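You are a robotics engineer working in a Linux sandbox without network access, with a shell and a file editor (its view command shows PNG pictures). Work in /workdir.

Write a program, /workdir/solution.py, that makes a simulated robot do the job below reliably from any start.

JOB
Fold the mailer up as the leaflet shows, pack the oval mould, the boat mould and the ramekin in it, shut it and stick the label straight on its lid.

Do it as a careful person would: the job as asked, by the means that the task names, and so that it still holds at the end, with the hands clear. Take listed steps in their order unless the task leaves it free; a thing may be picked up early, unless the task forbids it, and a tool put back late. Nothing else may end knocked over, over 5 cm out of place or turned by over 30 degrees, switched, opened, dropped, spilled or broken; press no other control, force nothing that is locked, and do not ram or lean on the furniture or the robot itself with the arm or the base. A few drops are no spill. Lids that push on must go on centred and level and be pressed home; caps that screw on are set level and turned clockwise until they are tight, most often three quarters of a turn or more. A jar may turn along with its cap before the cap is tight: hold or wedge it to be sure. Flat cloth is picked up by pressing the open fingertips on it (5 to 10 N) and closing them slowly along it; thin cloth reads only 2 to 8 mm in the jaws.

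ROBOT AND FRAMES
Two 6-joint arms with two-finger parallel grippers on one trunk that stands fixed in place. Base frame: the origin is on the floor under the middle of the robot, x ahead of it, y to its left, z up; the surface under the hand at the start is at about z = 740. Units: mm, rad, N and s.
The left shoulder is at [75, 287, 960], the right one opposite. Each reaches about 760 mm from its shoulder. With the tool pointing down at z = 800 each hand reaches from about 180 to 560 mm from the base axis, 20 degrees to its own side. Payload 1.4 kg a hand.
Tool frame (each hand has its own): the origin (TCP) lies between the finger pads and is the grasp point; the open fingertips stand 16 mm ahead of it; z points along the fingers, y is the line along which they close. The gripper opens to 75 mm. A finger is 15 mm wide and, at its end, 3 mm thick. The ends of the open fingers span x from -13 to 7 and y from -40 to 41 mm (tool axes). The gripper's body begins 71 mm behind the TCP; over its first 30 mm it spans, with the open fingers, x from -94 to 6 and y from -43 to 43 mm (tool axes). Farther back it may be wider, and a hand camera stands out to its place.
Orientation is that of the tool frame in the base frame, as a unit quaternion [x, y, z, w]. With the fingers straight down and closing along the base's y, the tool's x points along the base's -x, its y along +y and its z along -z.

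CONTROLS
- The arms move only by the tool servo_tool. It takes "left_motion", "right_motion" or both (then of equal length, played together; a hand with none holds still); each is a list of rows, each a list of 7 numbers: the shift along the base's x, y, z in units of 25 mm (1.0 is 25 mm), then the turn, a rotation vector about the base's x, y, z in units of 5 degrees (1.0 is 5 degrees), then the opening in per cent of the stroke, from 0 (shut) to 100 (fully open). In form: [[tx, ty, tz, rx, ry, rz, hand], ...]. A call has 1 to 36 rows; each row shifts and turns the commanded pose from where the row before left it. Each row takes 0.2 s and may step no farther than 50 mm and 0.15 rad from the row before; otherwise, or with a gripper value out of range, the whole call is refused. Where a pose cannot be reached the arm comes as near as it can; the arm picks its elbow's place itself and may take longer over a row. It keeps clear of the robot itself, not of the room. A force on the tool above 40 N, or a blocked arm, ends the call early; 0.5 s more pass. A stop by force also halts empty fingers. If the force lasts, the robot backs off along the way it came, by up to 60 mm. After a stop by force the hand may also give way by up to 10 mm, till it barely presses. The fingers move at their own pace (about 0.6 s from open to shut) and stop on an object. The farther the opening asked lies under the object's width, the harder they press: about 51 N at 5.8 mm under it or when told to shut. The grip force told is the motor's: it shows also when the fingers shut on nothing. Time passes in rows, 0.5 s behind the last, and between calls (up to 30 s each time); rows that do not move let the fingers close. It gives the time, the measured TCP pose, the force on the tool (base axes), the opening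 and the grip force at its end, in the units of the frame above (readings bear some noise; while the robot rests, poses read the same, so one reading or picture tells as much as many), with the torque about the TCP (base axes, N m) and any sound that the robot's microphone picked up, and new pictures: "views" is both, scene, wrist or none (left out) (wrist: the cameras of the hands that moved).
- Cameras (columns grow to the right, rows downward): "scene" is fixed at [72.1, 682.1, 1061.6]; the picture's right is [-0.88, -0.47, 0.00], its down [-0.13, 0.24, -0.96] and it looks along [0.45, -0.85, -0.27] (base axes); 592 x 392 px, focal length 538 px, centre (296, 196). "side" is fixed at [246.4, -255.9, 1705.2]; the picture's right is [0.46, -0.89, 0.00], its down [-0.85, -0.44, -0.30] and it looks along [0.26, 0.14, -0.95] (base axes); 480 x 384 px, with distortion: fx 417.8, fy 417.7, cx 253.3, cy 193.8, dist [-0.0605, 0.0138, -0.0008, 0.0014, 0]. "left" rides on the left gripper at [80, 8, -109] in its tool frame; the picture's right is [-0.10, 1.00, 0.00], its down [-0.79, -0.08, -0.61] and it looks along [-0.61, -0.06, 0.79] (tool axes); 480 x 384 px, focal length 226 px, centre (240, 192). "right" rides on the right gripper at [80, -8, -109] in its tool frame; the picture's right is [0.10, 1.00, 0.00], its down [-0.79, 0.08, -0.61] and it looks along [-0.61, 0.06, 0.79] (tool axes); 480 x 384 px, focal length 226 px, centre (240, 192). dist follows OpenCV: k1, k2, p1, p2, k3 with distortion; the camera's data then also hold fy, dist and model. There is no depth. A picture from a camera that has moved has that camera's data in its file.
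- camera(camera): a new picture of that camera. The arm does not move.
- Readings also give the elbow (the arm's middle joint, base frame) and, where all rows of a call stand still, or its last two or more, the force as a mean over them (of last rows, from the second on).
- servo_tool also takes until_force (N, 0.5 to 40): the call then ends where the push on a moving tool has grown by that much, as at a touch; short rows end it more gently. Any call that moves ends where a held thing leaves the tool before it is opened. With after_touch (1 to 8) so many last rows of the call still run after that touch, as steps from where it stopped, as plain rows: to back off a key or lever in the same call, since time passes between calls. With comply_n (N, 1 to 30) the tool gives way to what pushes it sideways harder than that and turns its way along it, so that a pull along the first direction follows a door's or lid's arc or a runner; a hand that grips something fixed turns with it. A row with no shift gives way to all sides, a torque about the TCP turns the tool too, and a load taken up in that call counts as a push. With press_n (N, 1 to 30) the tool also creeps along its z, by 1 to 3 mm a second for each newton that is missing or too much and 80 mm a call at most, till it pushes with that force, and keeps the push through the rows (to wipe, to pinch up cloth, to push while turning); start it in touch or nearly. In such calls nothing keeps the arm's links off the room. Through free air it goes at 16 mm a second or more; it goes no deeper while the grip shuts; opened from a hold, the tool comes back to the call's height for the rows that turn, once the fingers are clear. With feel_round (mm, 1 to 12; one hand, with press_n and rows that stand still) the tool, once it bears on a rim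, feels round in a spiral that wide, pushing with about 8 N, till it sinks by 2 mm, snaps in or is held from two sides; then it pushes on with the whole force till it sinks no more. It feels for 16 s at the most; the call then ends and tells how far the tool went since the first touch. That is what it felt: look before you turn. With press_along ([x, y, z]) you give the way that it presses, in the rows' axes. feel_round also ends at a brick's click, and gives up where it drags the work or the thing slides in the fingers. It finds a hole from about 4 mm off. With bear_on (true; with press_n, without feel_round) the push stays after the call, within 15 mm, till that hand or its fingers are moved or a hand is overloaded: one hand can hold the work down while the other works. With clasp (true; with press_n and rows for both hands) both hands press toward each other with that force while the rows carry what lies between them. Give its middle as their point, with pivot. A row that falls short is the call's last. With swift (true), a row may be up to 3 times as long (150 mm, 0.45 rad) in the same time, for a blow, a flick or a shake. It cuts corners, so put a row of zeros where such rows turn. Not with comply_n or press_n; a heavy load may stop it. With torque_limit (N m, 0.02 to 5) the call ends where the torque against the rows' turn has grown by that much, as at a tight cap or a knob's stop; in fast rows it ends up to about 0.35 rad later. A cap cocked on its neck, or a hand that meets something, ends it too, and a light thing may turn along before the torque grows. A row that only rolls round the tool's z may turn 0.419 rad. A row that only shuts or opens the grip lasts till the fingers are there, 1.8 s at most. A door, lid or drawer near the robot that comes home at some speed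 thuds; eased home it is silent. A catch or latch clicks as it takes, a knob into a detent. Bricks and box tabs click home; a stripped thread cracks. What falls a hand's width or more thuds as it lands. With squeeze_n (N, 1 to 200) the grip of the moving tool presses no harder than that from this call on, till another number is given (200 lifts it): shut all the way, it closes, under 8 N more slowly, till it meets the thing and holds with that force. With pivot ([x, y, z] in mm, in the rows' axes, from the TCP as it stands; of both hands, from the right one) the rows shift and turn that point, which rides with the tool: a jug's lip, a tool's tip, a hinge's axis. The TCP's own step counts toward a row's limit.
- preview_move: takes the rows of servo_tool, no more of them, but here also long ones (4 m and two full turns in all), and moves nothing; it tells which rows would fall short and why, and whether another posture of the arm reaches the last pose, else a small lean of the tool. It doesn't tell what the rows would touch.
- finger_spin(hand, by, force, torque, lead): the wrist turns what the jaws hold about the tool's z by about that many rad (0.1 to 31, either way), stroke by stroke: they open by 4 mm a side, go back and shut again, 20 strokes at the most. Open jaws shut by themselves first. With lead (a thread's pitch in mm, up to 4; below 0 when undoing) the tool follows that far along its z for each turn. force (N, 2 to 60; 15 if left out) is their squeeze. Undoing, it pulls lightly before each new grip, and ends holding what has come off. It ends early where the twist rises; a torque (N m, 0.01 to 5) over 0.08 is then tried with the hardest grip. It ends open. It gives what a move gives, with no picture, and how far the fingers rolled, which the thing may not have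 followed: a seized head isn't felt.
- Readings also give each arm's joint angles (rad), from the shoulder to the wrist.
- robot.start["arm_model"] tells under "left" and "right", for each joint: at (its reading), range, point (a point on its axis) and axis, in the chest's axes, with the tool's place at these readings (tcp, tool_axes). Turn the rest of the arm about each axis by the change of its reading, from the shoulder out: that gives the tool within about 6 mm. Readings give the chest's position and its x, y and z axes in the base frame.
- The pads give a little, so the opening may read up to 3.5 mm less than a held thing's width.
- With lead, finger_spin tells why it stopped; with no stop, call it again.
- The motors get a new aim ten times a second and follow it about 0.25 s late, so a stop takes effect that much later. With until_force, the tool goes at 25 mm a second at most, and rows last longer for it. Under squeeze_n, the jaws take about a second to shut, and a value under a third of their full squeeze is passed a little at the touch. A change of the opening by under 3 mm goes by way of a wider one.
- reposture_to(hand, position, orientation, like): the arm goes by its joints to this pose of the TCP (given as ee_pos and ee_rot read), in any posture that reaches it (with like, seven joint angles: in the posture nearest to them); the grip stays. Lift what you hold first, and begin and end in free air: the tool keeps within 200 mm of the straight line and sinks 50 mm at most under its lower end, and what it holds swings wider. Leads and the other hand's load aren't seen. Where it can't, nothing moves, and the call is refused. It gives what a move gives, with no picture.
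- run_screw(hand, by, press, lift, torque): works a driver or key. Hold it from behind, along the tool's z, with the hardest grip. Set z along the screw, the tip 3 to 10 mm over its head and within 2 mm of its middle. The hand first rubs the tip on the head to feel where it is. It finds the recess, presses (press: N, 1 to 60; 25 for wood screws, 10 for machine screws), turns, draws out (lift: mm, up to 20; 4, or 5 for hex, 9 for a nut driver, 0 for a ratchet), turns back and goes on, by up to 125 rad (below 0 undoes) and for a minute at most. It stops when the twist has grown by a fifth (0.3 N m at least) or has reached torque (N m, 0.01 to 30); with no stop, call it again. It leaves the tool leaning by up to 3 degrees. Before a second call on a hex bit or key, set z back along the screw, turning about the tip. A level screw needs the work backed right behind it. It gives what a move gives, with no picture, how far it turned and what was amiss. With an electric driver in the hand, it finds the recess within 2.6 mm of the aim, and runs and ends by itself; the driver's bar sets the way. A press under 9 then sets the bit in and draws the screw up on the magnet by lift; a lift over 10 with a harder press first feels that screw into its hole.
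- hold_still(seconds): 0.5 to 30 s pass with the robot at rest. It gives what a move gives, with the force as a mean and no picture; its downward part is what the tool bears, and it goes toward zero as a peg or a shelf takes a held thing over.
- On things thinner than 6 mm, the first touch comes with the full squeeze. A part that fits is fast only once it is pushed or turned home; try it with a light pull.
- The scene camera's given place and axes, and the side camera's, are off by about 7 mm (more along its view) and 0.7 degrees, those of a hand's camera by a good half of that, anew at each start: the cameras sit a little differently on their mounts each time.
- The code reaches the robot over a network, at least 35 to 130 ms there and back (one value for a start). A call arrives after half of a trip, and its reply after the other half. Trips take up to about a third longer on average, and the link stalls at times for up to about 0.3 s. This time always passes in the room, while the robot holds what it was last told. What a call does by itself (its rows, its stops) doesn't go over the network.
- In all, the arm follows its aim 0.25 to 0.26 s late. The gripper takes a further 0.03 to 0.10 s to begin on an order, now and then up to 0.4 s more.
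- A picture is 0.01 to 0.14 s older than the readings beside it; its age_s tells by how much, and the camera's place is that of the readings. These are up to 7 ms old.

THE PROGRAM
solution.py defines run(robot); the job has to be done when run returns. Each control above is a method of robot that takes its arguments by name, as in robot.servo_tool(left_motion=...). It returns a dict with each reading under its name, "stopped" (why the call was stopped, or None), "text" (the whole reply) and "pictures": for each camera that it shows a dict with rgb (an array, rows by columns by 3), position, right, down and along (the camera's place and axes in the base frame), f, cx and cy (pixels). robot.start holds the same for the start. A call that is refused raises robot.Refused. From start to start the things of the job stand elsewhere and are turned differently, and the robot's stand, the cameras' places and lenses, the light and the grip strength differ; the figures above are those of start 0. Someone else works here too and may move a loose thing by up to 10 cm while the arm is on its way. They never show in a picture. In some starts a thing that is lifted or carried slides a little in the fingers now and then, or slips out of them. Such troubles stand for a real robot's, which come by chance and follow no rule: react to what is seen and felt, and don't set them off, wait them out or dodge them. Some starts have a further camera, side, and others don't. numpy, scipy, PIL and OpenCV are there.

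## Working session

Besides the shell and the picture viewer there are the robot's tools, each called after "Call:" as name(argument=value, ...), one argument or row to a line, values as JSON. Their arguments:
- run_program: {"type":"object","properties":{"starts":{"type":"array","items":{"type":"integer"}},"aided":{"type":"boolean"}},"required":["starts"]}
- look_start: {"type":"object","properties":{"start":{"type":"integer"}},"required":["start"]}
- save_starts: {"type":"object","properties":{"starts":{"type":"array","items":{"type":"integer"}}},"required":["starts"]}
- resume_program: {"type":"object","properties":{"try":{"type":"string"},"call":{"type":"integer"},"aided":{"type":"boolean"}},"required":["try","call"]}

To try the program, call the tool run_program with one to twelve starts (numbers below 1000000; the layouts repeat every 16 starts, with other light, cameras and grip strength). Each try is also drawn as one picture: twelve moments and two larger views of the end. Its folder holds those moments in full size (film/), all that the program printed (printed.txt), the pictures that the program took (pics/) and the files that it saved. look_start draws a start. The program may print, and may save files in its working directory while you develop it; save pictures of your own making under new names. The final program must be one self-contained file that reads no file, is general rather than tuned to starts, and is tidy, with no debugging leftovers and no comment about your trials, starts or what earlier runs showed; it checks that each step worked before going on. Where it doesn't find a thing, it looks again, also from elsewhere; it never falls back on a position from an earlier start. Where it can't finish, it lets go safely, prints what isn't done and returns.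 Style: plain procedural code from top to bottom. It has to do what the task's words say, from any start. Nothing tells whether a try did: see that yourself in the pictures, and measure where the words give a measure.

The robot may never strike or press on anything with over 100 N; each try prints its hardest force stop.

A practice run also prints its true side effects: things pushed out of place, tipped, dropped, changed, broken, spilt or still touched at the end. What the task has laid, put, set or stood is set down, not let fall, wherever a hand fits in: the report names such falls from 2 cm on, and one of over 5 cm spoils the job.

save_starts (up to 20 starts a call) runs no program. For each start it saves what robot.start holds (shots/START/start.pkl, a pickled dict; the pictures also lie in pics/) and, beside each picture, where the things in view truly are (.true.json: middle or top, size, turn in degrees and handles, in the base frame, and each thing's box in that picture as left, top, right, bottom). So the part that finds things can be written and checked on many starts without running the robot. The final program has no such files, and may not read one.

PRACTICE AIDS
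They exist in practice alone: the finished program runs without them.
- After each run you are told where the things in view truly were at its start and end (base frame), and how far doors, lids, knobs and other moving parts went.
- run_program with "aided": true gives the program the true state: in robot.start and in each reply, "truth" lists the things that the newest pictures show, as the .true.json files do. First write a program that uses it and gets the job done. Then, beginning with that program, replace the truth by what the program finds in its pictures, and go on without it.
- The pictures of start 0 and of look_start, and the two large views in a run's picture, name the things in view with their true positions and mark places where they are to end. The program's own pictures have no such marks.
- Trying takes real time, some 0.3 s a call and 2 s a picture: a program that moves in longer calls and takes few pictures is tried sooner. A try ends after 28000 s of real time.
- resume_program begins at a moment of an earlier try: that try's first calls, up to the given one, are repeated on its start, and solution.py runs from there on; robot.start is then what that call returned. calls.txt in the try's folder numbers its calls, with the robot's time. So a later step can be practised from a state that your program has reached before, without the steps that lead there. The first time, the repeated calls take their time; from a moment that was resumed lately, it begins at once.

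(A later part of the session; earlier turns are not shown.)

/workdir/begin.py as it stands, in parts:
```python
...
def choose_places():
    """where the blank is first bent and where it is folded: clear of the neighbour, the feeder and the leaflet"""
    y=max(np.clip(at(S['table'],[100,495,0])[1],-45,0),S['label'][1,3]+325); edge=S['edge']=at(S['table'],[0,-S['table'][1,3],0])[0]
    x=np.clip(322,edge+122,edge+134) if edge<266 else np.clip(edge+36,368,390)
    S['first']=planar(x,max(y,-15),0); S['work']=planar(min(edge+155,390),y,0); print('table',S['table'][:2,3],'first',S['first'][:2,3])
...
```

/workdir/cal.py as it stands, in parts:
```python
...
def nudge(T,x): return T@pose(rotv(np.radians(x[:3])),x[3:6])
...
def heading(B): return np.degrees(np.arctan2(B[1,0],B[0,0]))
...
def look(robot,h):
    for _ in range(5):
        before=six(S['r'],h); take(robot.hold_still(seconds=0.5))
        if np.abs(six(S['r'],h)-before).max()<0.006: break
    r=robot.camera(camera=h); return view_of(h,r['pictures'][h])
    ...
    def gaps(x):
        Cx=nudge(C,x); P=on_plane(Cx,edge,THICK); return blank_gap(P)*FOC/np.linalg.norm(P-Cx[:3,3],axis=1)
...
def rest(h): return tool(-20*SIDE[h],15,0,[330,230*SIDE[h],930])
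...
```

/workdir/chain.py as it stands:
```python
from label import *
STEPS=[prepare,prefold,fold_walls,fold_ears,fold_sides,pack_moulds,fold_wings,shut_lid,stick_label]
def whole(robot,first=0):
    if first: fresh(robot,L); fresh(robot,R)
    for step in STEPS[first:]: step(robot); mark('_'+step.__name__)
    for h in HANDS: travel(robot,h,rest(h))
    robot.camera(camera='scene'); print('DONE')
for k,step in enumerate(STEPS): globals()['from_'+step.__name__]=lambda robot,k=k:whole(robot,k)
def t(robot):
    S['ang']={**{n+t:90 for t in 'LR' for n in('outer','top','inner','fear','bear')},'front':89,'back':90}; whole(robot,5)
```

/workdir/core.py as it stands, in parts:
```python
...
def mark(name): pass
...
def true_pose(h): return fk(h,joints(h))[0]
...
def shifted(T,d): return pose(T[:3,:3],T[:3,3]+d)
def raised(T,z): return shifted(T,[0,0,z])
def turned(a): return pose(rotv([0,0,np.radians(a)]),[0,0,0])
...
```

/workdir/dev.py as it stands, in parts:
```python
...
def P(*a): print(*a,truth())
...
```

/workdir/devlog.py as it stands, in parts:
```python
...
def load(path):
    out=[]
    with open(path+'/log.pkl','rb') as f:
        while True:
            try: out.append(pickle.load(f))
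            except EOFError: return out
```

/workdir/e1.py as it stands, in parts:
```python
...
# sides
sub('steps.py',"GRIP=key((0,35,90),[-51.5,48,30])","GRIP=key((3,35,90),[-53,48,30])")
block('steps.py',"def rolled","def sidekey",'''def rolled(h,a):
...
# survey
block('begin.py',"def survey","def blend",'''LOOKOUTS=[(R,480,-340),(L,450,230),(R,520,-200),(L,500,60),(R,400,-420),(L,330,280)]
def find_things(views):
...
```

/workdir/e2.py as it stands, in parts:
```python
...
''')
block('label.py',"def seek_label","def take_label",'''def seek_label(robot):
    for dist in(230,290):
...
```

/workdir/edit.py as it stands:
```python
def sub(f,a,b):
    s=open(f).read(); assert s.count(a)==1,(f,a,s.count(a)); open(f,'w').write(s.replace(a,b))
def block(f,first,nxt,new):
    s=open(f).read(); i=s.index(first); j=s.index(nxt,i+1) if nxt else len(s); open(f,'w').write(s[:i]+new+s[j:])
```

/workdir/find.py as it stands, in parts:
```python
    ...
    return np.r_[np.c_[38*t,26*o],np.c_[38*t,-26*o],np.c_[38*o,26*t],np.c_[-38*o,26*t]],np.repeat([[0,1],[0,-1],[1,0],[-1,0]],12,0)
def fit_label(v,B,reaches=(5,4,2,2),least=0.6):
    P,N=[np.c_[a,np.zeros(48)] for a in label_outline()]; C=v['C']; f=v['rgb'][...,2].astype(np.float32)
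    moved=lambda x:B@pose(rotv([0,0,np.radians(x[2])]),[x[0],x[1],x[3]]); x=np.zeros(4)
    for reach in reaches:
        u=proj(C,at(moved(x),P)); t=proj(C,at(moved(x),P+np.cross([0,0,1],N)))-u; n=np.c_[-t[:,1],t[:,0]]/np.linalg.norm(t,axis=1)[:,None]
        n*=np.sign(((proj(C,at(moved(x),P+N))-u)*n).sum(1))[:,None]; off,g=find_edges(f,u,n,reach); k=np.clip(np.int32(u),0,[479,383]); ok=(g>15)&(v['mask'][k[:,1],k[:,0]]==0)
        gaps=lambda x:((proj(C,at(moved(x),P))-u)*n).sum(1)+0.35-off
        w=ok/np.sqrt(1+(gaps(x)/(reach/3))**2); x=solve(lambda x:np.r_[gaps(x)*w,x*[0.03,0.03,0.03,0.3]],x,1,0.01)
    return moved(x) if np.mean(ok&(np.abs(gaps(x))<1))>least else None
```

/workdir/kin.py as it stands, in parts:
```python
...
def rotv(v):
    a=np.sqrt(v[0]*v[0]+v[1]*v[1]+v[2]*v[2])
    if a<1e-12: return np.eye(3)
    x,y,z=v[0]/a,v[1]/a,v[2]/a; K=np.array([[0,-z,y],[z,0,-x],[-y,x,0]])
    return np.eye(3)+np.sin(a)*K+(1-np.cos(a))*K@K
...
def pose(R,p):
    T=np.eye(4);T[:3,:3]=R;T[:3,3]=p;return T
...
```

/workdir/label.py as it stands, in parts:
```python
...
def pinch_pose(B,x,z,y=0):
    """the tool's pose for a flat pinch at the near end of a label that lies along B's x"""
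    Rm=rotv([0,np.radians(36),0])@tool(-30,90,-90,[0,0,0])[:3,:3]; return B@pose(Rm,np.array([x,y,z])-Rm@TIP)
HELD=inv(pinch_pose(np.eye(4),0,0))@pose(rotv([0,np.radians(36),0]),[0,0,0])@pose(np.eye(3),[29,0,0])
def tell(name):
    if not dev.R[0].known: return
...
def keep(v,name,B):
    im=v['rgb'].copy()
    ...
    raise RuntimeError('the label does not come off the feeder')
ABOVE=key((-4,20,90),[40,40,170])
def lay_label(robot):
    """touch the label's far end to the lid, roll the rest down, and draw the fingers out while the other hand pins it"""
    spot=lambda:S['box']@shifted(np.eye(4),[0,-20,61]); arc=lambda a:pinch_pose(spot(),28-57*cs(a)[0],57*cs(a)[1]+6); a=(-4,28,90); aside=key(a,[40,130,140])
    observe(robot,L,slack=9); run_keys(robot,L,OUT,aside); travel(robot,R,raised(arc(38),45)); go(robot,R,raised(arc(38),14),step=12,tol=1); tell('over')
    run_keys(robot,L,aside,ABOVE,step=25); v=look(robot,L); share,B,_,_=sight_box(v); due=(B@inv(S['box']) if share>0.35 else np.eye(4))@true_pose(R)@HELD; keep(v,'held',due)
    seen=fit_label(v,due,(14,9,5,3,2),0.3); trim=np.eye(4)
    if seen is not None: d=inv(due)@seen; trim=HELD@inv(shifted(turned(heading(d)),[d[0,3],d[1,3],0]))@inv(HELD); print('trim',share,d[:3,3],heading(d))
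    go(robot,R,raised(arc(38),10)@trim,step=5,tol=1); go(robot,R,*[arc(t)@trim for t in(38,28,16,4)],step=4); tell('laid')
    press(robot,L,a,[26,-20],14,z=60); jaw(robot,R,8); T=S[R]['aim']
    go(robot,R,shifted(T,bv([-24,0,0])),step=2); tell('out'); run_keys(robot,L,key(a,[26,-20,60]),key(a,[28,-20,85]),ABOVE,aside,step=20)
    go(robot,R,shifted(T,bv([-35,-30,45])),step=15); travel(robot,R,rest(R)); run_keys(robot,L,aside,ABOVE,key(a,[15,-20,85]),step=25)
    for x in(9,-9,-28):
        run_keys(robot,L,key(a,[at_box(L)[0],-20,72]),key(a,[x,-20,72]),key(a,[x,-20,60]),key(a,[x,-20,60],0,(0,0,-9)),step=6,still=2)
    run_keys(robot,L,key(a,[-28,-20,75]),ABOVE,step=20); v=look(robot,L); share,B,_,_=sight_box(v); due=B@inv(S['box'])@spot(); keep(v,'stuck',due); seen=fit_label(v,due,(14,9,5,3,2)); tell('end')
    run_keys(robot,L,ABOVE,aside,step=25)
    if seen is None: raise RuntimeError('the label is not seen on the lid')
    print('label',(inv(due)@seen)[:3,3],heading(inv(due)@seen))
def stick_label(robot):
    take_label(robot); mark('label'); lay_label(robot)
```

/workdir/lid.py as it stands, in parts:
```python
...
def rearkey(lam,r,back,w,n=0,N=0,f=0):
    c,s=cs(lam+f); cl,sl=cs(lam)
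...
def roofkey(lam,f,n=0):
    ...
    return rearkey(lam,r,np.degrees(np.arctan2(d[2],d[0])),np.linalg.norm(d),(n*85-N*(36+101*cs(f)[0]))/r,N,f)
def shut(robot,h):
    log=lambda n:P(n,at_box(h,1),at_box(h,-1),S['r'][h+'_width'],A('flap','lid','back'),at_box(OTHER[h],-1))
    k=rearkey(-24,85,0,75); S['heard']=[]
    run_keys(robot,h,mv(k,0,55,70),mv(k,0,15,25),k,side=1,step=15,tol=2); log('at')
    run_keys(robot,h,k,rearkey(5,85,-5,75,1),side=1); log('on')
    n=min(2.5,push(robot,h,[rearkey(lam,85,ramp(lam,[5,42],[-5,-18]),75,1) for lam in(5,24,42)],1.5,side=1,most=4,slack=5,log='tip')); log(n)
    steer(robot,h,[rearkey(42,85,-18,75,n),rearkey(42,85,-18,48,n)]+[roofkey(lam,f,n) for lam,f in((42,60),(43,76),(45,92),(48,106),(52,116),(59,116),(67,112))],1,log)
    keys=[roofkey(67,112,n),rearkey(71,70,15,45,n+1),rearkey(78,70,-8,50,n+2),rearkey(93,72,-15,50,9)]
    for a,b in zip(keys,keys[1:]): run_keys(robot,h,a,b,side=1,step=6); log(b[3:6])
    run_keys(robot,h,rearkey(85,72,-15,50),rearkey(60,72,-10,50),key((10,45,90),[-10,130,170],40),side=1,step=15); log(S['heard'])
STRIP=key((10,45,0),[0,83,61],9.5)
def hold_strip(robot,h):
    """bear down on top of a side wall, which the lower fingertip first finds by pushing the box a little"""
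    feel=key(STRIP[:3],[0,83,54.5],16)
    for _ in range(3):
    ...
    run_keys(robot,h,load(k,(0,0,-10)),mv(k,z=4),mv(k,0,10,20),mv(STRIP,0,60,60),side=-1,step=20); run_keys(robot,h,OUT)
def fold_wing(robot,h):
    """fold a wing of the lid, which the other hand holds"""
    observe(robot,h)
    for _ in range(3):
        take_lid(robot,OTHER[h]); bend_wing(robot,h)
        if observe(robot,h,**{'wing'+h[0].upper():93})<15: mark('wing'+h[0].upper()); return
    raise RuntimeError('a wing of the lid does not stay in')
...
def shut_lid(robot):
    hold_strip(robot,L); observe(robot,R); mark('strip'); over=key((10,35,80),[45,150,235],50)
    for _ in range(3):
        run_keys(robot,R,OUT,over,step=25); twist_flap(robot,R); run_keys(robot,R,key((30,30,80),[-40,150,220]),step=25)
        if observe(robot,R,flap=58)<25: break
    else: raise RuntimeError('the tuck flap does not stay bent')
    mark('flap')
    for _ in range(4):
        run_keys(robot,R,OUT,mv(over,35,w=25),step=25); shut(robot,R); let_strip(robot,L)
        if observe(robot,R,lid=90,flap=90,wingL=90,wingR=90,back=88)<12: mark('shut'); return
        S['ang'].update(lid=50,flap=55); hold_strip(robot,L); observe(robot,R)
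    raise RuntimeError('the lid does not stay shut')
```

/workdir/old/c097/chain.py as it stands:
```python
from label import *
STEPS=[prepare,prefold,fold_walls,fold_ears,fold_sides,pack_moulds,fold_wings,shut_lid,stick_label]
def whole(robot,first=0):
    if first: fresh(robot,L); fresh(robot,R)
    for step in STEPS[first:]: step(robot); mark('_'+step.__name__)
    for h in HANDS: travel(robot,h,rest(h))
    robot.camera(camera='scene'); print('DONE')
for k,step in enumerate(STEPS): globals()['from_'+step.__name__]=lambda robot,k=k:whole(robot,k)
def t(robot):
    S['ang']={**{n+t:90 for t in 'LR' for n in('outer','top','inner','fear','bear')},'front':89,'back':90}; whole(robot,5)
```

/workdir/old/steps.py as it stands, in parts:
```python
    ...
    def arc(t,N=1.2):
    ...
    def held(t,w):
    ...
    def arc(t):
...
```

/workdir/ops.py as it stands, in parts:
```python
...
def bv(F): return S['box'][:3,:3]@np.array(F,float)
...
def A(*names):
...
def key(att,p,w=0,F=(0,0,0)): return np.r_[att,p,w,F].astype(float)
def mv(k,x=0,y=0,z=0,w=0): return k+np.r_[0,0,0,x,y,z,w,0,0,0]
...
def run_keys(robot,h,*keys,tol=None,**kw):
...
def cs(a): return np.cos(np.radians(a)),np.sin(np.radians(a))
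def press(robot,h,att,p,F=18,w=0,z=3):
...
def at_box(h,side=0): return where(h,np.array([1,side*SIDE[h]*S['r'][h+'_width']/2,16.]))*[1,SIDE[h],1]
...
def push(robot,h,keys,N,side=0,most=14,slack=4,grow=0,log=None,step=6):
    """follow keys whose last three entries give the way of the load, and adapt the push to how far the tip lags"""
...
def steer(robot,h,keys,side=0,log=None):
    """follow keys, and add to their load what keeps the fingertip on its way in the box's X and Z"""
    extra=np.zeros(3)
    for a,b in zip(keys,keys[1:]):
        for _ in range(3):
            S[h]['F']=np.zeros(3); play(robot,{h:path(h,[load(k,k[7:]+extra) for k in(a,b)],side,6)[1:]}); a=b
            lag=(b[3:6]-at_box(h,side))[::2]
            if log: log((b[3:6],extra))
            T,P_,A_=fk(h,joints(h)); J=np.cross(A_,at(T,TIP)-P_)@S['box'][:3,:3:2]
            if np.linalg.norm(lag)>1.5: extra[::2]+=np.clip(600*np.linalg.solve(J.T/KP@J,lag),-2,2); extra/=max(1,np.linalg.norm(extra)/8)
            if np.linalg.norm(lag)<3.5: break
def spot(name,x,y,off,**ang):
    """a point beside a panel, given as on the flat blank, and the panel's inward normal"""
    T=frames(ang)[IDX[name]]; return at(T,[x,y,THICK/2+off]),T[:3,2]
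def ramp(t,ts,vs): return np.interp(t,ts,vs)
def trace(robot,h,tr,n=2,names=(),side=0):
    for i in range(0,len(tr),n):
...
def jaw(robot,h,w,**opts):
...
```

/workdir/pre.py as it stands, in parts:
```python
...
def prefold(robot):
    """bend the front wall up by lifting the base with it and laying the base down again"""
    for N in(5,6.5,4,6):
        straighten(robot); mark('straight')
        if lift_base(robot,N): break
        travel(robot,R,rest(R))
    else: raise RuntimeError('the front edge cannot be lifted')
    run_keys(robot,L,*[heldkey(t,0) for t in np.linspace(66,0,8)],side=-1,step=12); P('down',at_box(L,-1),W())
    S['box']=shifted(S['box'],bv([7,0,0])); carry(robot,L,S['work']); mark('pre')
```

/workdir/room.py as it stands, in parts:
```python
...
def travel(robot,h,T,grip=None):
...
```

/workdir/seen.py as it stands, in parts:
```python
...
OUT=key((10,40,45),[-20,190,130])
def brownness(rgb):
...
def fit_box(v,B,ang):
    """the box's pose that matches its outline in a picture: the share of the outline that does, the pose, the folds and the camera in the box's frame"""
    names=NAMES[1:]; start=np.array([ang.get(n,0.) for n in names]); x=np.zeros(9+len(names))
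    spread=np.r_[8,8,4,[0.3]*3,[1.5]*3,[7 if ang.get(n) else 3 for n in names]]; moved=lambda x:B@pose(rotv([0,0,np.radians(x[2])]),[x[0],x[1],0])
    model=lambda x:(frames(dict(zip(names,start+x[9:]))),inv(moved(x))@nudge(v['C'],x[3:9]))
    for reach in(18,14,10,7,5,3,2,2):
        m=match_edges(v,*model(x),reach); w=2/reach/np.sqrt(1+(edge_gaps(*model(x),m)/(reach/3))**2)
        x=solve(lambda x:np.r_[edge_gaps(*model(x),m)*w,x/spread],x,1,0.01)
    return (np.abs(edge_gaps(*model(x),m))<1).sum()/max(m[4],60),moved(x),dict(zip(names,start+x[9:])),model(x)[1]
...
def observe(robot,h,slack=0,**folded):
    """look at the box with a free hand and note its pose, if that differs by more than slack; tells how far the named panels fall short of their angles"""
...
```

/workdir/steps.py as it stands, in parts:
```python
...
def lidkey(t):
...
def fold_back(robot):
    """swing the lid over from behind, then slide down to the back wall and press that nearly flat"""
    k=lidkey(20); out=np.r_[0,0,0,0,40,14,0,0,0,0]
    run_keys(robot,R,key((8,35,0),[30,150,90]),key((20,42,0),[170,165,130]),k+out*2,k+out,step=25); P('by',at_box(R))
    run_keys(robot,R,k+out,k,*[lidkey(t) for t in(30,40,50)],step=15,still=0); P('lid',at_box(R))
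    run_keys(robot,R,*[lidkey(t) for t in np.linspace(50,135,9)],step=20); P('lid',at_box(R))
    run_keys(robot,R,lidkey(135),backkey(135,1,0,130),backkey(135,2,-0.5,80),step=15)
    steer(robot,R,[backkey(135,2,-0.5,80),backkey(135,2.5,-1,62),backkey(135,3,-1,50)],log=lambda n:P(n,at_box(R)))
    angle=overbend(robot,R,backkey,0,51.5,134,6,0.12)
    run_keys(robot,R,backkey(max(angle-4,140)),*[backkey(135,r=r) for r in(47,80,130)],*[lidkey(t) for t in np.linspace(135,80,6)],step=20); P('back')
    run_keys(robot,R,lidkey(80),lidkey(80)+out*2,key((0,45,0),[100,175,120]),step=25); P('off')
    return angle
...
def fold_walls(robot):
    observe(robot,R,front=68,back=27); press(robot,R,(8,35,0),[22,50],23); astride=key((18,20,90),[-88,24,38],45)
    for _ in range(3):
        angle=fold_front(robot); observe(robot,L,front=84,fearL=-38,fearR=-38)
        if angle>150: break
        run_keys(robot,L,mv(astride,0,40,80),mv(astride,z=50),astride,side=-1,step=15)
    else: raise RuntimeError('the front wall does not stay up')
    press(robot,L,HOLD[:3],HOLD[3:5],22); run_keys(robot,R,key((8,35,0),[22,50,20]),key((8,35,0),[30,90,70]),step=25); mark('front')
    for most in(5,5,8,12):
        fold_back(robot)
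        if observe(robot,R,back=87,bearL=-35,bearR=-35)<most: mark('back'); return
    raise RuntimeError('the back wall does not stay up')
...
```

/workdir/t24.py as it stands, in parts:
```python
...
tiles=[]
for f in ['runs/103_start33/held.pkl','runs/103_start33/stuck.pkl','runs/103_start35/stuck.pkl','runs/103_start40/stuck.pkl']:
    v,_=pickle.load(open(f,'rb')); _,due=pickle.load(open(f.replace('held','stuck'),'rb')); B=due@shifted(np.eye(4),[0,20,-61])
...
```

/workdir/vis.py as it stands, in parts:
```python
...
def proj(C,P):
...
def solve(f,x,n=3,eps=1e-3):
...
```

View /workdir/pics/o.png

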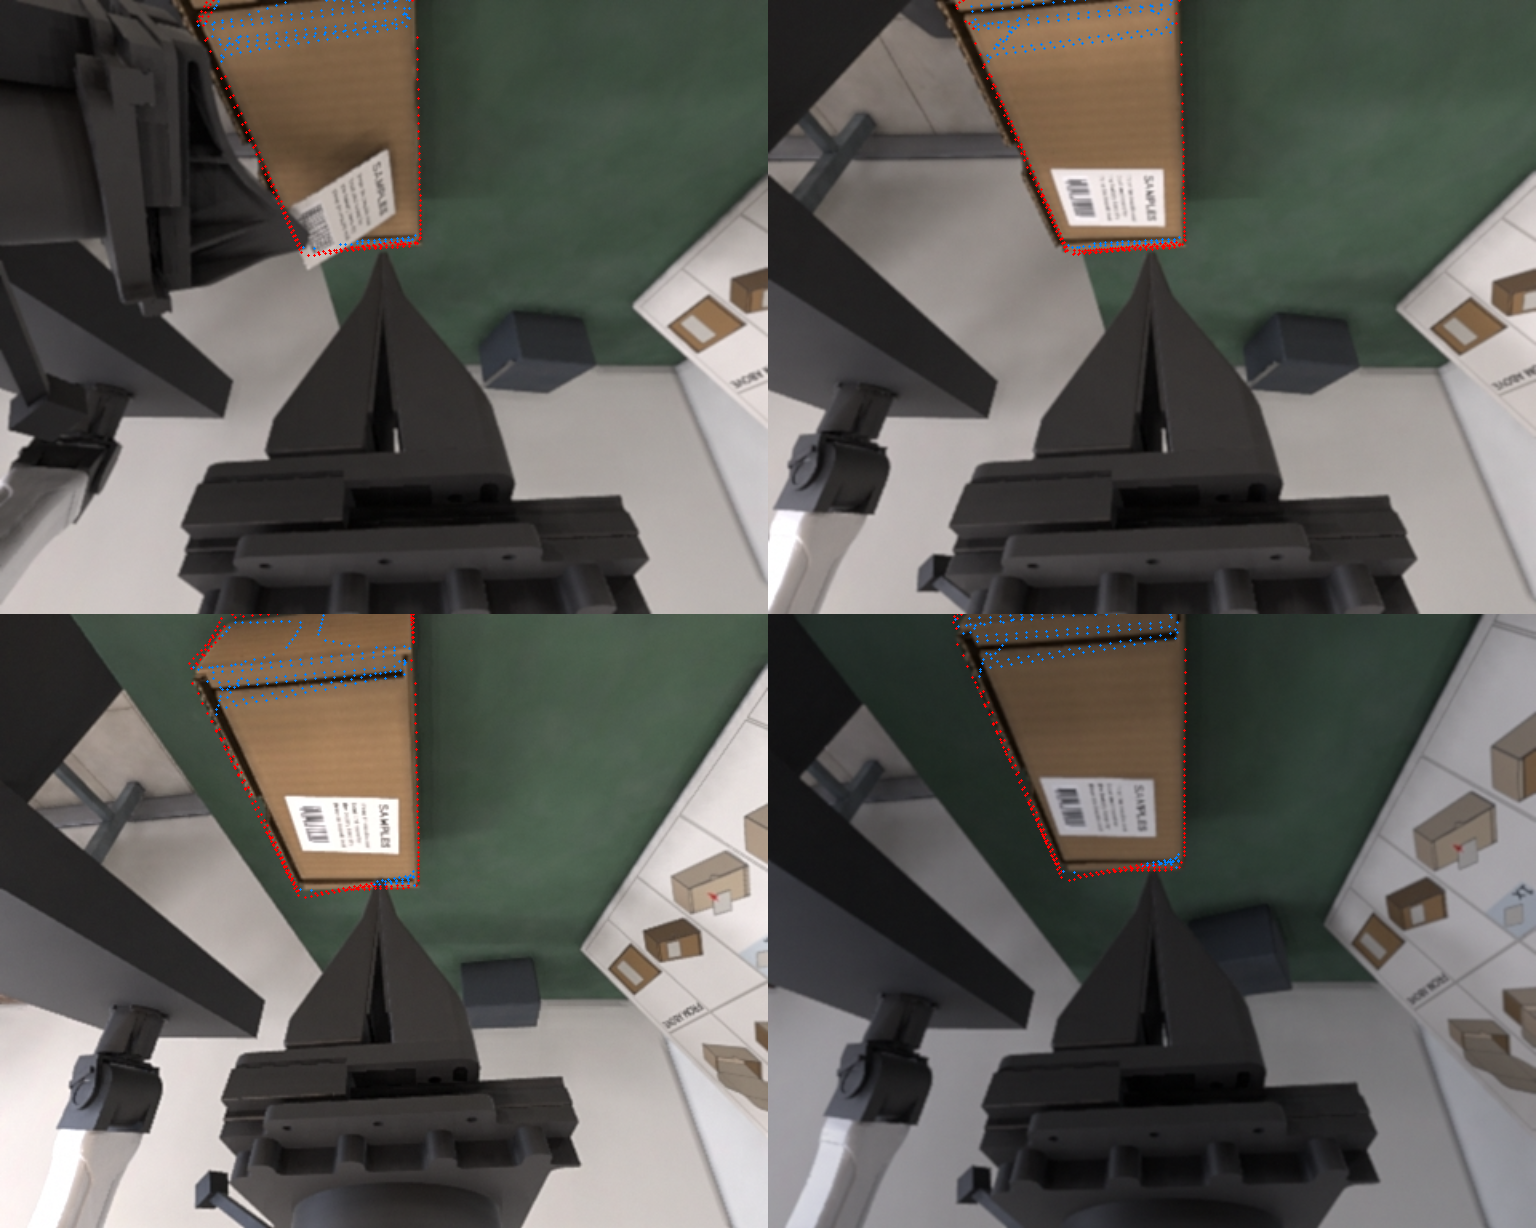

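```bash
cd /workdir && cat > /tmp/e.py <<'E'
from edit import sub,block
sub('seen.py',"[7 if ang.get(n) else 3 for n in names]]","[1.2 if n in S.get('firm',()) else 7 if ang.get(n) else 3 for n in names]]")
sub('find.py',"""    moved=lambda x:B@pose(rotv([0,0,np.radians(x[2])]),[x[0],x[1],x[3]]); x=np.zeros(4)
    for reach in reaches:
        u=proj(C,at(moved(x),P)); t=""","""    moved=lambda x:nudge(B,x); x=np.zeros(6)
    for reach in reaches:
        u=proj(C,at(moved(x),P)); t=""")
sub('find.py',"x=solve(lambda x:np.r_[gaps(x)*w,x*[0.03,0.03,0.03,0.3]],x,1,0.01)\n    return moved(x) if np.mean(ok&","x=solve(lambda x:np.r_[gaps(x)*w,x*[level,level,0.03,0.03,0.03,0.3]],x,1,0.01)\n    return moved(x) if np.mean(ok&")
sub('find.py',"def fit_label(v,B,reaches=(5,4,2,2),least=0.6):","def fit_label(v,B,reaches=(5,4,2,2),least=0.6,level=100):")
E
python3 /tmp/e.py; cat > t25.py <<'E'
import pickle,glob,sys,re,numpy as np,seen
from chain import *
np.set_printoptions(precision=1,suppress=True,linewidth=200)
ang={**{n+t:90 for t in 'LR' for n in('outer','top','inner','fear','bear','wing')},'front':85,'back':91,'lid':91,'flap':90}; S['firm']=list(ang)
for f in sorted(glob.glob('runs/103_*/held.pkl')):
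    txt=open(f.replace('held.pkl','out.txt')).read().split('MARK label')[1]; tr={k:np.array([*map(float,m[0].split()),float(m[1])]) for k in('over','end') for m in re.findall(k+r' \[([^\]]*)\] yaw (\S+)',txt)[:1]}
    v,due=pickle.load(open(f,'rb')); v2,due2=pickle.load(open(f.replace('held','stuck'),'rb')); B=due2@shifted(np.eye(4),[0,20,-61]); out=[]
    for vv,d,k in((v,due,'over'),(v2,due2,'end')):
        vv['f']=brownness(vv['rgb']); share,B2,a2,C=fit_box(vv,B,ang); vv['C']=B2@C
        for level in(100,0.15):
            s=fit_label(vv,d,(14,9,5,3,2),0.3,level); e=inv(B2)@s
            out.append(np.r_[e[:2,3],-np.degrees(np.arctan2(e[0,1],e[1,1])),heading(e)]-tr[k][[0,1,3,3]])
    print(f[14:16],*out)
E
python3 t25.py
```

```text
32 [-1.9 -0.9  2.   3.1] [-0.9 -0.3  0.   0.5] [-0.6 -4.1 -1.9 -1.9] [-0.4 -1.7  0.5  0.4]
33 [-2.6 11.7  2.7  3.9] [-1.6 12.1  0.5  0. ] [-0.9  8.5 -0.6 -0.6] [-1.   9.4  0.9  0.9]
35 [-2.8 -4.1  3.2  4.8] [-1.6 -2.2  0.5  2.1] [-1.1 -3.3 -0.8 -0.8] [-0.9 -1.3  1.   0.9]
36 [-1.3 -2.9  2.6  4.1] [-0.4 -1.6  0.2  1. ] [-1.9 -4.3 -0.7 -0.7] [-1.6 -2.4  0.4  0.3]
37 [-1.3 -0.6  2.4  4.1] [-0.4 -1.2  0.5  0.4] [-1.  -4.1 -1.2 -1.2] [-0.5 -1.6  1.1  1. ]
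38 [-1.3 -0.5  2.3  3.2] [-0.6  4.1  0.1  2.2] [-1.5 -5.5 -2.3 -2.3] [-1.3 -3.1 -0.3 -0.4]
40 [-1.7 -0.5  1.7  3.4] [-0.5  1.3 -0.5  1.2] [-0.1 -3.2 -0.9 -0.9] [ 0.3 -1.   0.3  0.3]
41 [ 0.2 -0.9  3.1  5.4] [1.3 0.  0.6 1.9] [-3.6 -1.6 -0.3 -0.3] [-3.1  0.9  1.5  1.4]
42 [-1.9 -2.2  2.5  4.2] [-0.9 -1.4  0.2  1.2] [-0.4 -3.9 -1.1 -1.1] [-0.5 -2.3  0.9  0.9]
43 [-3.4 -3.1  3.8  5.7] [-2.4 -2.4  1.3  2. ] [-1.8 -3.5 -2.5 -2.5] [-1.8 -1.7 -0.2 -0.2]
```

```bash
cd /workdir && cat > t26.py <<'E'
import pickle,glob,sys,re,numpy as np,seen
from chain import *
np.set_printoptions(precision=1,suppress=True,linewidth=200); res={}
for f in sorted(glob.glob('runs/103_*/obs*.pkl')):
    o=pickle.load(open(f,'rb')); a=o['a0']
    if a.get('innerR')!=90 or 'B' not in o or 'outerR' in o['folded']: continue
    v=o['v']; v['f']=brownness(v['rgb']); row=[]
    for firm in((),[n+t for t in 'LR' for n in('outer','top','inner','fear','bear')]):
        S['firm']=firm; share,B,_,_=fit_box(v,o['B0'],{**a,'front':85} if firm else a); e=inv(o['B'])@B; row+=[share,*e[:2,3],heading(e)]
    res.setdefault((v['h'],a.get('lid',0)>50),[]).append(row)
for k,r in res.items(): r=np.array(r); print(k,len(r),'\n mean',r.mean(0).round(2),'\n std ',r.std(0).round(2),'\n max',np.abs(r-r.mean(0)).max(0), r[:,[0,4]].min(0).round(2))
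E
python3 t26.py
```

```text
('right', False) 66 
 mean [ 0.7 -2.4 -2.5 -0.2  0.6 -3.3 -3.6 -0.2] 
 std  [0.1 0.9 1.6 0.5 0.  0.9 1.3 0.5] 
 max [0.2 2.1 4.4 1.  0.1 2.4 2.6 1. ] [0.4 0.5]
('left', False) 68 
 mean [ 0.7 -1.9  2.1  0.3  0.6 -3.   3.4  0.2] 
 std  [0.  0.7 0.9 0.4 0.  0.6 0.9 0.4] 
 max [0.1 1.6 2.6 1.  0.1 1.6 2.5 1. ] [0.6 0.5]
```

```bash
cd /workdir && sed -n '108,126p' runs/103_start40/calls.txt | cut -c1-150; sed -n '/MARK straight/,/MARK pre/p' runs/103_start40/out.txt | grep -v swing | cut -c1-260 | head -30
```

```text
108 191.8 s servo_tool
109 194.4 s servo_tool
110 196.0 s servo_tool
111 197.0 s servo_tool
112 197.8 s servo_tool
113 198.6 s servo_tool
114 199.4 s servo_tool
115 200.8 s servo_tool
116 202.0 s servo_tool
117 204.0 s servo_tool
118 207.7 s servo_tool
119 210.9 s servo_tool
120 212.3 s servo_tool
121 213.1 s servo_tool
122 213.9 s servo_tool
123 215.3 s servo_tool
124 217.3 s servo_tool
125 221.6 s servo_tool
126 226.1 s servo_tool
81 MARK straight
91 up [-67.8  18.4  66.6] front=0.2 back=0.2 lid=0.3  @[322.0, -19.0, 742.0] 1 t0
97 touch [-112.    24.7    2.3] front=0.2 back=0.2 lid=0.3  @[322.0, -19.0, 742.0] 1 t0
98 on [-57.1  17.9  85.5] front=0.4 back=0.2 lid=0.3  @[322.0, -19.0, 742.0] 1 t0
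99 pinch [  0.   23.2 127.7] 0.1 front=0.4 back=0.2 lid=0.3  @[322.0, -19.0, 742.0] 1 t0
104 blank [-3.2 -2.3] 0.5
104 MARK straight
115 STOP stopped in row 4 (left hand): the force on the tool passed its limit at 40 N (the readings
118 up [-91.7  28.7  65. ] front=6.1 back=20.7 lid=0.4 back=21 front=6 @[325.0, -19.0, 760.0] 1 t21
124 touch [-107.7   25.1    2.4] front=1.2 back=1.6 lid=0.4 back=2 front=1 @[322.0, -19.0, 743.0] 1 t2
125 on [-79.9  26.2  78. ] front=5.8 back=28.9 lid=0.4 back=29 front=6 @[329.0, -19.0, 767.0] 1 t29
126 pinch [ -6.2  26.4 125.3] 2.6 front=9.3 back=61.9 lid=0.5 back=62 front=9 @[350.0, -18.0, 787.0] 1 t62
128 down [-59.6  21.3  36.1] front=68.0 back~58.4 lid~0.5 front=68 @[328.0, -22.0, 743.0] 1 t1
129 MARK pre
```

```bash
cd /workdir && cat > /tmp/l.py <<'E'
import re,glob,numpy as np
for f in sorted(glob.glob('runs/099_*/out.txt')+glob.glob('runs/103_*/out.txt')):
    t=open(f).read()
    if 'MARK flap' not in t: continue
    t=t.split('MARK flap')[1]; rows=re.findall(r'\(array\(\[([^\]]*)\]\), array\(\[([^\]]*)\]\)\) \[([^\]]*)\] \[[^\]]*\] (\S+) flap.(\S+) lid.(\S+)',t)
    print(f[5:16],' '.join(f"{np.linalg.norm((np.array(a.split(','),float)-np.array(c.split(),float))[::2]):.0f}" for a,b,c,w,fl,l in rows[:24]),'| w',rows[0][3],'| flapmax',max(float(r[4]) for r in rows),'|',re.findall(r"\[('click'.*?|)\] \[",t)[:2])
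E
python3 /tmp/l.py; sed -n '/MARK flap/,/MARK shut/p' runs/103_start37/out.txt | sed 's/array//g; s/ @\[.*//; s/back.*//' | cut -c1-140 | tail -24
```

```text
099_start16 8 6 4 2 0 2 1 3 9 5 5 7 5 5 | w 48.0 | flapmax 126.7 | ['']
099_start21 6 3 2 1 2 1 2 3 7 6 5 | w 47.9 | flapmax 125.2 | ['']
099_start24 6 4 3 2 2 2 2 5 3 9 8 7 10 10 5 7 1 7 8 5 8 6 4 7 | w 47.9 | flapmax 129.8 | ['', '']
099_start28 9 5 4 2 1 3 1 3 5 4 3 9 6 6 | w 48.1 | flapmax 132.6 | ['']
099_start29 10 5 1 6 4 3 2 3 5 4 4 1 3 8 2 2 7 2 5 1 7 1 6 3 | w 48.0 | flapmax 120.2 | ['', '']
103_start32 7 5 3 3 2 1 2 1 8 6 5 6 3 | w 47.6 | flapmax 127.5 | ['']
103_start33 7 7 6 3 2 1 0 2 2 11 10 9 | w 48.3 | flapmax 131.3 | ['']
103_start35 10 6 3 3 1 1 1 2 8 7 4 8 2 | w 47.7 | flapmax 128.0 | ['']
103_start36 6 4 2 4 3 1 2 5 3 3 2 5 5 2 | w 48.0 | flapmax 119.2 | ['']
103_start37 9 6 3 6 6 4 5 2 4 3 2 8 6 4 7 6 5 6 2 | w 48.0 | flapmax 130.4 | ['']
103_start38 5 2 6 3 2 2 4 4 3 2 6 6 5 8 4 3 | w 47.8 | flapmax 125.7 | ['']
103_start39 47 47 45 35 42 72 63 35 25 13 12 13 24 22 22 30 27 33 41 40 38 38 33 31 | w 50.8 | flapmax 169.8 | []
103_start40 10 8 1 4 4 4 3 3 1 3 6 6 6 9 7 3 | w 47.8 | flapmax 129.8 | ['']
103_start41 10 6 1 4 1 1 0 2 1 6 6 5 7 4 2 | w 48.2 | flapmax 128.6 | ['']
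103_start42 9 6 3 4 4 1 3 2 3 7 6 5 6 2 | w 47.9 | flapmax 128.0 | ['']
103_start43 8 7 2 5 4 3 3 2 4 4 4 2 3 6 6 5 | w 48.0 | flapmax 125.0 | ['']
618 (([ -2.8, -12. , 123.3]), ([ 0.7,  0. , -0. ])) [ -8.4 -12.7 122. ] [-53.7 -12.5 137.7] 48.0 flap=56.9 lid=44.7 
619 (([ -2.8, -12. , 123.3]), ([1.2, 0. , 0.2])) [ -5.4 -12.4 121.9] [-50.9 -12.2 137.2] 48.0 flap=56.9 lid=43.5 
620 (([ -2.8, -12. , 123.3]), ([1.4, 0. , 0.4])) [ -3.6 -12.3 117.4] [-51.2 -12.1 123. ] 47.9 flap=67.7 lid=44.5 
621 (([ -2.8, -12. , 123.3]), ([1.3, 0. , 1.5])) [ -4.6 -12.7 117.6] [-52.1 -12.5 123.3] 47.9 flap=67.7 lid=44.1 
622 (([ -2.8, -12. , 123.3]), ([1.2, 0. , 2.5])) [ -3.6 -12.7 119. ] [-51.2 -12.5 124.4] 47.9 flap=67.7 lid=43.6 
623 (([ -2.1, -12. , 120.3]), ([1.2, 0. , 3.2])) [ -1.8 -18.2 125. ] [-48.2 -17.7 121.7] 46.5 flap=81.1 lid=40.3 
624 (([ -2.1, -12. , 120.3]), ([1.4, 0. , 2.4])) [ -2.6 -16.6 122.4] [-49.  -16.2 119.2] 46.5 flap=82.7 lid=40.8 
625 (([ -2.1, -12. , 116.3]), ([1.6, 0. , 2. ])) [  0.9 -16.2 118.3] [-40.2 -16.3 107.2] 42.6 flap=105.6 lid=41.1 
626 (([ -2.1, -12. , 116.3]), ([1.4, 0. , 1.9])) [  0.6 -16.6 118.3] [-40.6 -16.6 107.1] 42.7 flap=105.5 lid=41.2 
627 (([ -1.8, -12. , 110.5]), ([1.2, 0. , 1.8])) [ -1.8 -16.  112.5] [-38.1 -16.   97.4] 39.3 flap=115.5 lid=45.9 
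628 (([ -2.8, -12. , 104.6]), ([1.5, 0. , 1.4])) [  2.7 -14.6 110.5] [-31.8 -14.8  90.2] 40.0 flap=125.6 lid=45.2 
629 (([ -2.8, -12. , 104.6]), ([1.2, 0. , 1.1])) [  1.8 -13.9 108.9] [-30.5 -13.9  89.6] 37.7 flap=129.2 lid=45.4 
630 (([ -2.8, -12. , 104.6]), ([0.8, 0. , 0.9])) [ -0.5 -14.8 107.9] [-31.1 -14.8  89.9] 35.5 flap=130.4 lid=46.8 
631 (([ -7.9, -12. ,  97.5]), ([0.8, 0. , 0.6])) [ -3.8 -14.5 103.3] [-33.5 -15.1  80.8] 37.3 flap=129.6 lid=52.2 
632 (([ -7.9, -12. ,  97.5]), ([0.7, 0. , 0.2])) [ -4.6 -14.6 102.2] [-34.4 -15.   79.6] 37.4 flap=129.2 lid=52.6 
633 (([ -7.9, -12. ,  97.5]), ([ 0.6,  0. , -0.2])) [ -5.1 -14.8 101.6] [-35.1 -15.1  79. ] 37.6 flap=128.5 lid=53.9 
634 (([-13.8, -12. ,  89.1]), ([ 0.5,  0. , -0.5])) [-10.  -13.1  93.4] [-37.  -13.4  67.1] 37.7 flap=128.0 lid=62.6 
635 (([-13.8, -12. ,  89.1]), ([ 0.2,  0. , -0.6])) [-12.2 -11.7  89.5] [-38.8 -11.9  64.2] 36.7 flap=126.3 lid=66.9 
636 [-12.7 -12.   83.3] [-23.4 -10.4  73. ] [-67.3  -9.7  63.4] 45.0 flap=94.5 lid=83.2 
637 [-15.2 -12.   75.1] [-39.4  -5.3  62.8] [-87.   -5.2  74.2] 48.9 flap=88.1 lid=91.3 
638 [-19.  -12.   56.8] [-37.8  -4.1  60.4] [-83.4  -5.   77.1] 48.5 flap=88.1 lid=91.4 
639 [] [-11.7 127.8 166.2] [-51.3 128.1 159.6] 40.1 flap=89.2 lid=90.2 
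645 obs right 0.58 moved [-1.9 -1.3] -0.6 err [-2.3 -3.5] -0.3  lid=88 flap=90 wingL=91 wingR=90 
646 MARK shut
```

```bash
cd /workdir && cat > /tmp/e.py <<'E'
from edit import sub,block
sub('seen.py',"[1.2 if n in S.get('firm',()) else 7 if ang.get(n) else 3 for n in names]]","[7 if ang.get(n) else 3 for n in names]]")
# steer tells whether it kept its way
sub('ops.py','''what keeps the fingertip on its way in the box's X and Z"""''','''what keeps the fingertip on its way in the box's X and Z; tells whether it kept to it"""''')
sub('ops.py',"""            if np.linalg.norm(lag)>1.5: extra""","""            if np.linalg.norm(lag)>18: return False
            if np.linalg.norm(lag)>1.5: extra""")
sub('ops.py',"""            if np.linalg.norm(lag)<3.5: break
def spot(""","""            if np.linalg.norm(lag)<3.5: break
    return True
def back_off(robot,h,w,far=90):
    \"\"\"stop pushing, open the fingers and draw them back along their length\"\"\"
    T=S[h]['aim']=true_pose(h); go(robot,h,T,grip=w,still=3,learn=False); go(robot,h,shifted(T,-far*T[:3,2]),step=15)
def spot(""")
# shut
block('lid.py','def shut(robot,h):','STRIP=','''def shut(robot,h):
    """tip the lid forward with one finger, curl the flap in with the other and press the lid home; tells whether nothing was in the way"""
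    log=lambda n:P(n,at_box(h,1),at_box(h,-1),S['r'][h+'_width'],A('flap','lid','back'),at_box(OTHER[h],-1))
    k=rearkey(-24,85,0,75)
    run_keys(robot,h,mv(k,0,55,70),mv(k,0,15,25),k,side=1,step=15,tol=2); log('at')
    run_keys(robot,h,k,rearkey(5,85,-5,75,1),side=1); log('on')
    n=min(2.5,push(robot,h,[rearkey(lam,85,ramp(lam,[5,42],[-5,-18]),75,1) for lam in(5,24,42)],1.5,side=1,most=4.5,slack=5,log='tip')); log(n)
    curl=[rearkey(42,85,-18,75,n),rearkey(42,85,-18,48,n)]+[roofkey(lam,f,n) for lam,f in((42,60),(43,76),(45,92),(48,106),(52,116),(59,116),(67,112))]
    if at_box(h,1)[0]>5 or not steer(robot,h,curl,1,log): back_off(robot,h,75); return False
    keys=[roofkey(67,112,n),rearkey(71,70,15,45,n+1),rearkey(78,70,-8,50,n+2),rearkey(93,72,-15,50,9)]
    for a,b in zip(keys,keys[1:]): run_keys(robot,h,a,b,side=1,step=6); log(b[3:6])
    run_keys(robot,h,rearkey(85,72,-15,50),rearkey(60,72,-10,50),key((10,45,90),[-10,130,170],40),side=1,step=15); log('left')
    return True
''')
block('lid.py','STRIP=','def fold_wing(','''STRIP=key((10,45,0),[0,83.8,61],8.3)
def hold_strip(robot,h,x=0):
    """bear down on top of a side wall, which the lower fingertip first finds by pushing the box a little"""
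    feel=key(STRIP[:3],[x,83,53],23); k=mv(STRIP,x)
    for _ in range(3):
        observe(robot,h); run_keys(robot,h,key((15,40,0),[-20,170,150],23),mv(feel,0,45,40),mv(feel,y=18),side=1,step=20,tol=1.5)
        run_keys(robot,h,mv(feel,y=18),load(feel,(0,-1,0)),side=1,step=4,still=2); P('felt',at_box(h,1))
        S['box']=shifted(S['box'],bv([0,SIDE[h]*(at_box(h,1)[1]-89.7),0]))
        run_keys(robot,h,mv(k,z=3),load(k,(0,-1,-10)),side=-1,step=4,still=2); P('strip',at_box(h,-1))
        if 56<at_box(h,-1)[2]<65:
            run_keys(robot,h,load(k,(0,-1,-10)),load(k,(0,-1.5,-24)),side=-1,still=2); P('strip',at_box(h,-1),S['r'][h+'_ft_force'])
            if at_box(h,-1)[2]>50: return
        let_strip(robot,h)
    raise RuntimeError('the box cannot be held down')
def let_strip(robot,h):
    k=np.r_[STRIP[:3],at_box(h,-1),STRIP[6:]]
    run_keys(robot,h,load(k,(0,0,-10)),mv(k,z=4),mv(k,0,10,20),mv(STRIP,0,60,60),side=-1,step=20); run_keys(robot,h,OUT)
''')
sub('lid.py',"""    for _ in range(4):
        run_keys(robot,R,OUT,mv(over,35,w=25),step=25); shut(robot,R); let_strip(robot,L)
        if observe(robot,R,lid=90,flap=90,wingL=90,wingR=90,back=88)<12: mark('shut'); return
        S['ang'].update(lid=50,flap=55); hold_strip(robot,L); observe(robot,R)
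""","""    for x in(-14,0,-22,0):
        run_keys(robot,R,OUT,mv(over,35,w=25),step=25); pressed=shut(robot,R); let_strip(robot,L)
        if pressed and observe(robot,R,lid=90,flap=90,wingL=90,wingR=90,back=88)<12: mark('shut'); return
        S['ang'].update(lid=50 if pressed else 15,flap=55); hold_strip(robot,L,x); observe(robot,R)
""")
# walls
sub('steps.py',"""    for most in(5,5,8,12):
        fold_back(robot)
        if observe(robot,R,back=87,bearL=-35,bearR=-35)<most:""","""    S['ang'].update(bearL=-38,bearR=-38)
    for most in(5,5,8,12):
        fold_back(robot)
        if observe(robot,R,back=87)<most:""")
sub('steps.py',"press(robot,R,(8,35,0),[22,50],23)","press(robot,R,(8,35,0),[22,50],21)")
sub('steps.py',"""    run_keys(robot,R,k+out,k,*[lidkey(t) for t in(30,40,50)],step=15,still=0); P('lid',at_box(R))
    run_keys(robot,R,*[lidkey(t) for t in np.linspace(50,135,9)],step=20); P('lid',at_box(R))
""","""    run_keys(robot,R,k+out,k,*[lidkey(t) for t in np.linspace(30,135,11)],step=15); P('lid',at_box(R))
""")
# first place
sub('begin.py',"x=np.clip(322,edge+122,edge+134) if edge<266 else np.clip(edge+36,368,390)","x=np.clip(322,edge+122,edge+134) if edge<232 else np.clip(np.clip(368,edge+36,edge+84),322,390)")
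sub('pre.py',"""    for N in(5,6.5,4,6):
        straighten""","""    for N in(5 if S['first'][0,3]<S['edge']+100 else 6.5,6.5,8,7,8):
        straighten""")
# label
block('label.py','ABOVE=','def stick_label','''ABOVE=key((-4,20,90),[40,40,170])
def see_label(robot,due,least):
    """where the left hand's camera sees the label, in the frame where it is due"""
    v=look(robot,L); keep(v,'held' if least<0.5 else 'stuck',due); seen=fit_label(v,due,(14,9,5,3,2),least,0.15)
    if seen is not None: d=inv(due)@seen; return shifted(turned(np.degrees(np.arctan2(-d[0,1],d[1,1]))),[d[0,3],d[1,3],0])
def lay_label(robot):
    """touch the label's far end to the lid, roll the rest down, and draw the fingers out while the other hand pins it"""
    spot=lambda:S['box']@shifted(np.eye(4),[0,-19,61]); arc=lambda a:pinch_pose(spot(),26-57*cs(a)[0],57*cs(a)[1]+6); a=(-4,28,90); aside=key(a,[40,130,140])
    observe(robot,L,slack=9); run_keys(robot,L,OUT,aside); travel(robot,R,raised(arc(38),45)); go(robot,R,raised(arc(38),14),step=12,tol=1); tell('over')
    run_keys(robot,L,aside,ABOVE,step=25); slip=see_label(robot,true_pose(R)@HELD,0.3); trim=np.eye(4)
    if slip is not None: print('trim',slip[:2,3],heading(slip)); slip[:2,3]-=np.clip(slip[:2,3],-5,5); trim=HELD@inv(slip)@inv(HELD)
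    go(robot,R,raised(arc(38),10)@trim,step=5,tol=1); go(robot,R,*[arc(t)@trim for t in(38,28,16,4)],step=4); tell('laid')
    press(robot,L,a,[25,-20],14,z=60); jaw(robot,R,8); T=S[R]['aim']
    go(robot,R,shifted(T,bv([-24,0,0])),step=2); tell('out'); run_keys(robot,L,key(a,[25,-20,60]),key(a,[28,-20,85]),ABOVE,aside,step=20)
    go(robot,R,shifted(T,bv([-35,-30,45])),step=15); travel(robot,R,rest(R)); run_keys(robot,L,aside,ABOVE,key(a,[15,-20,85]),step=25)
    for x in(9,-9,-28):
        run_keys(robot,L,key(a,[at_box(L)[0],-20,72]),key(a,[x,-20,72]),key(a,[x,-20,60]),key(a,[x,-20,60],0,(0,0,-9)),step=6,still=2)
    run_keys(robot,L,key(a,[-28,-20,75]),ABOVE,step=20); off=see_label(robot,spot(),0.6); tell('end')
    run_keys(robot,L,ABOVE,aside,step=25)
    if off is None: raise RuntimeError('the label is not seen on the lid')
    print('label',off[:2,3],heading(off))
''')
sub('label.py',"due,(14,9,5,3,2),least,0.15)","due,(20,14,9,5,3,2),least,0.15)")
E
python3 /tmp/e.py; cat > t27.py <<'E'
import pickle,glob,sys,re,numpy as np,seen
from chain import *
np.set_printoptions(precision=1,suppress=True,linewidth=200); rng=np.random.default_rng(0)
for f in sorted(glob.glob('runs/103_*/held.pkl')+glob.glob('runs/103_*/stuck.pkl')):
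    v,due=pickle.load(open(f,'rb')); ref=fit_label(v,due,(14,9,5,3,2),0.3,0.15); bad=[]
    for rs in((14,9,5,3,2),(20,14,9,5,3,2),(20,14,14,9,5,3,2,2)):
      b=n=0; rng=np.random.default_rng(0)
      for k in range(20):
        s=fit_label(v,ref@shifted(turned(rng.normal()*6),rng.normal(size=3)*[7,7,3]),rs,0.3 if 'held' in f else 0.6,0.15)
        if s is None: n+=1
        elif np.linalg.norm((s-ref)[:3,3])>3 or abs(heading(inv(ref)@s))>2: b+=1
      bad.append((b,n))
    print(f[14:22],bad,end=' | ')
E
python3 t27.py; sed -i 's/put(.fit_label.,lambda v,B,\*a:B if a else None)/put("fit_label",lambda v,B,*a:B if a else None)/' dry.py;  python3 dry.py 0 3 6 | cut -c1-700
```

```text
32/held. [(2, 0), (3, 0), (2, 0)] | 32/stuck [(1, 0), (0, 0), (0, 0)] | 33/held. [(0, 0), (0, 0), (0, 0)] | 33/stuck [(0, 0), (0, 0), (0, 0)] | 35/held. [(0, 0), (0, 0), (0, 0)] | 35/stuck [(1, 0), (0, 0), (0, 0)] | 36/held. [(0, 0), (1, 0), (1, 0)] | 36/stuck [(3, 0), (4, 0), (3, 0)] | 37/held. [(2, 0), (2, 0), (2, 0)] | 37/stuck [(1, 0), (0, 0), (0, 0)] | 38/held. [(14, 0), (15, 0), (13, 0)] | 38/stuck [(0, 1), (0, 0), (0, 0)] | 40/held. [(5, 0), (5, 0), (6, 0)] | 40/stuck [(1, 0), (0, 0), (0, 0)] | 41/held. [(0, 0), (0, 0), (0, 0)] | 41/stuck [(1, 0), (0, 0), (0, 0)] | 42/held. [(2, 0), (0, 0), (0, 0)] | 42/stuck [(0, 1), (0, 0), (0, 0)] | 43/held. [(1, 0), (1, 0), (1, 0)] | 43/stuck [(1, 0), (0, 0), (0, 0)] | == 0 264 0 29 park:l table -2; sweep_ear:arms -10; roll_side:arms -4; tuck:arms -2; stow:r table 2; stow:l table 1; take_label:r feeder -2
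== 3 238 -45 27 park:l table -2; fold_back:r leaflet -7; sweep_ear:arms -10; roll_side:arms -4; tuck:arms -2; stow:r table 2; stow:l table 1; take_label:r feeder -2
== 6 237 -44 31 park:l table -2; fold_back:r leaflet -3; sweep_ear:arms -10; roll_side:arms -4; tuck:arms -2; park:r table -2; stow:r table 2; stow:l table 1; take_label:r feeder -2
```

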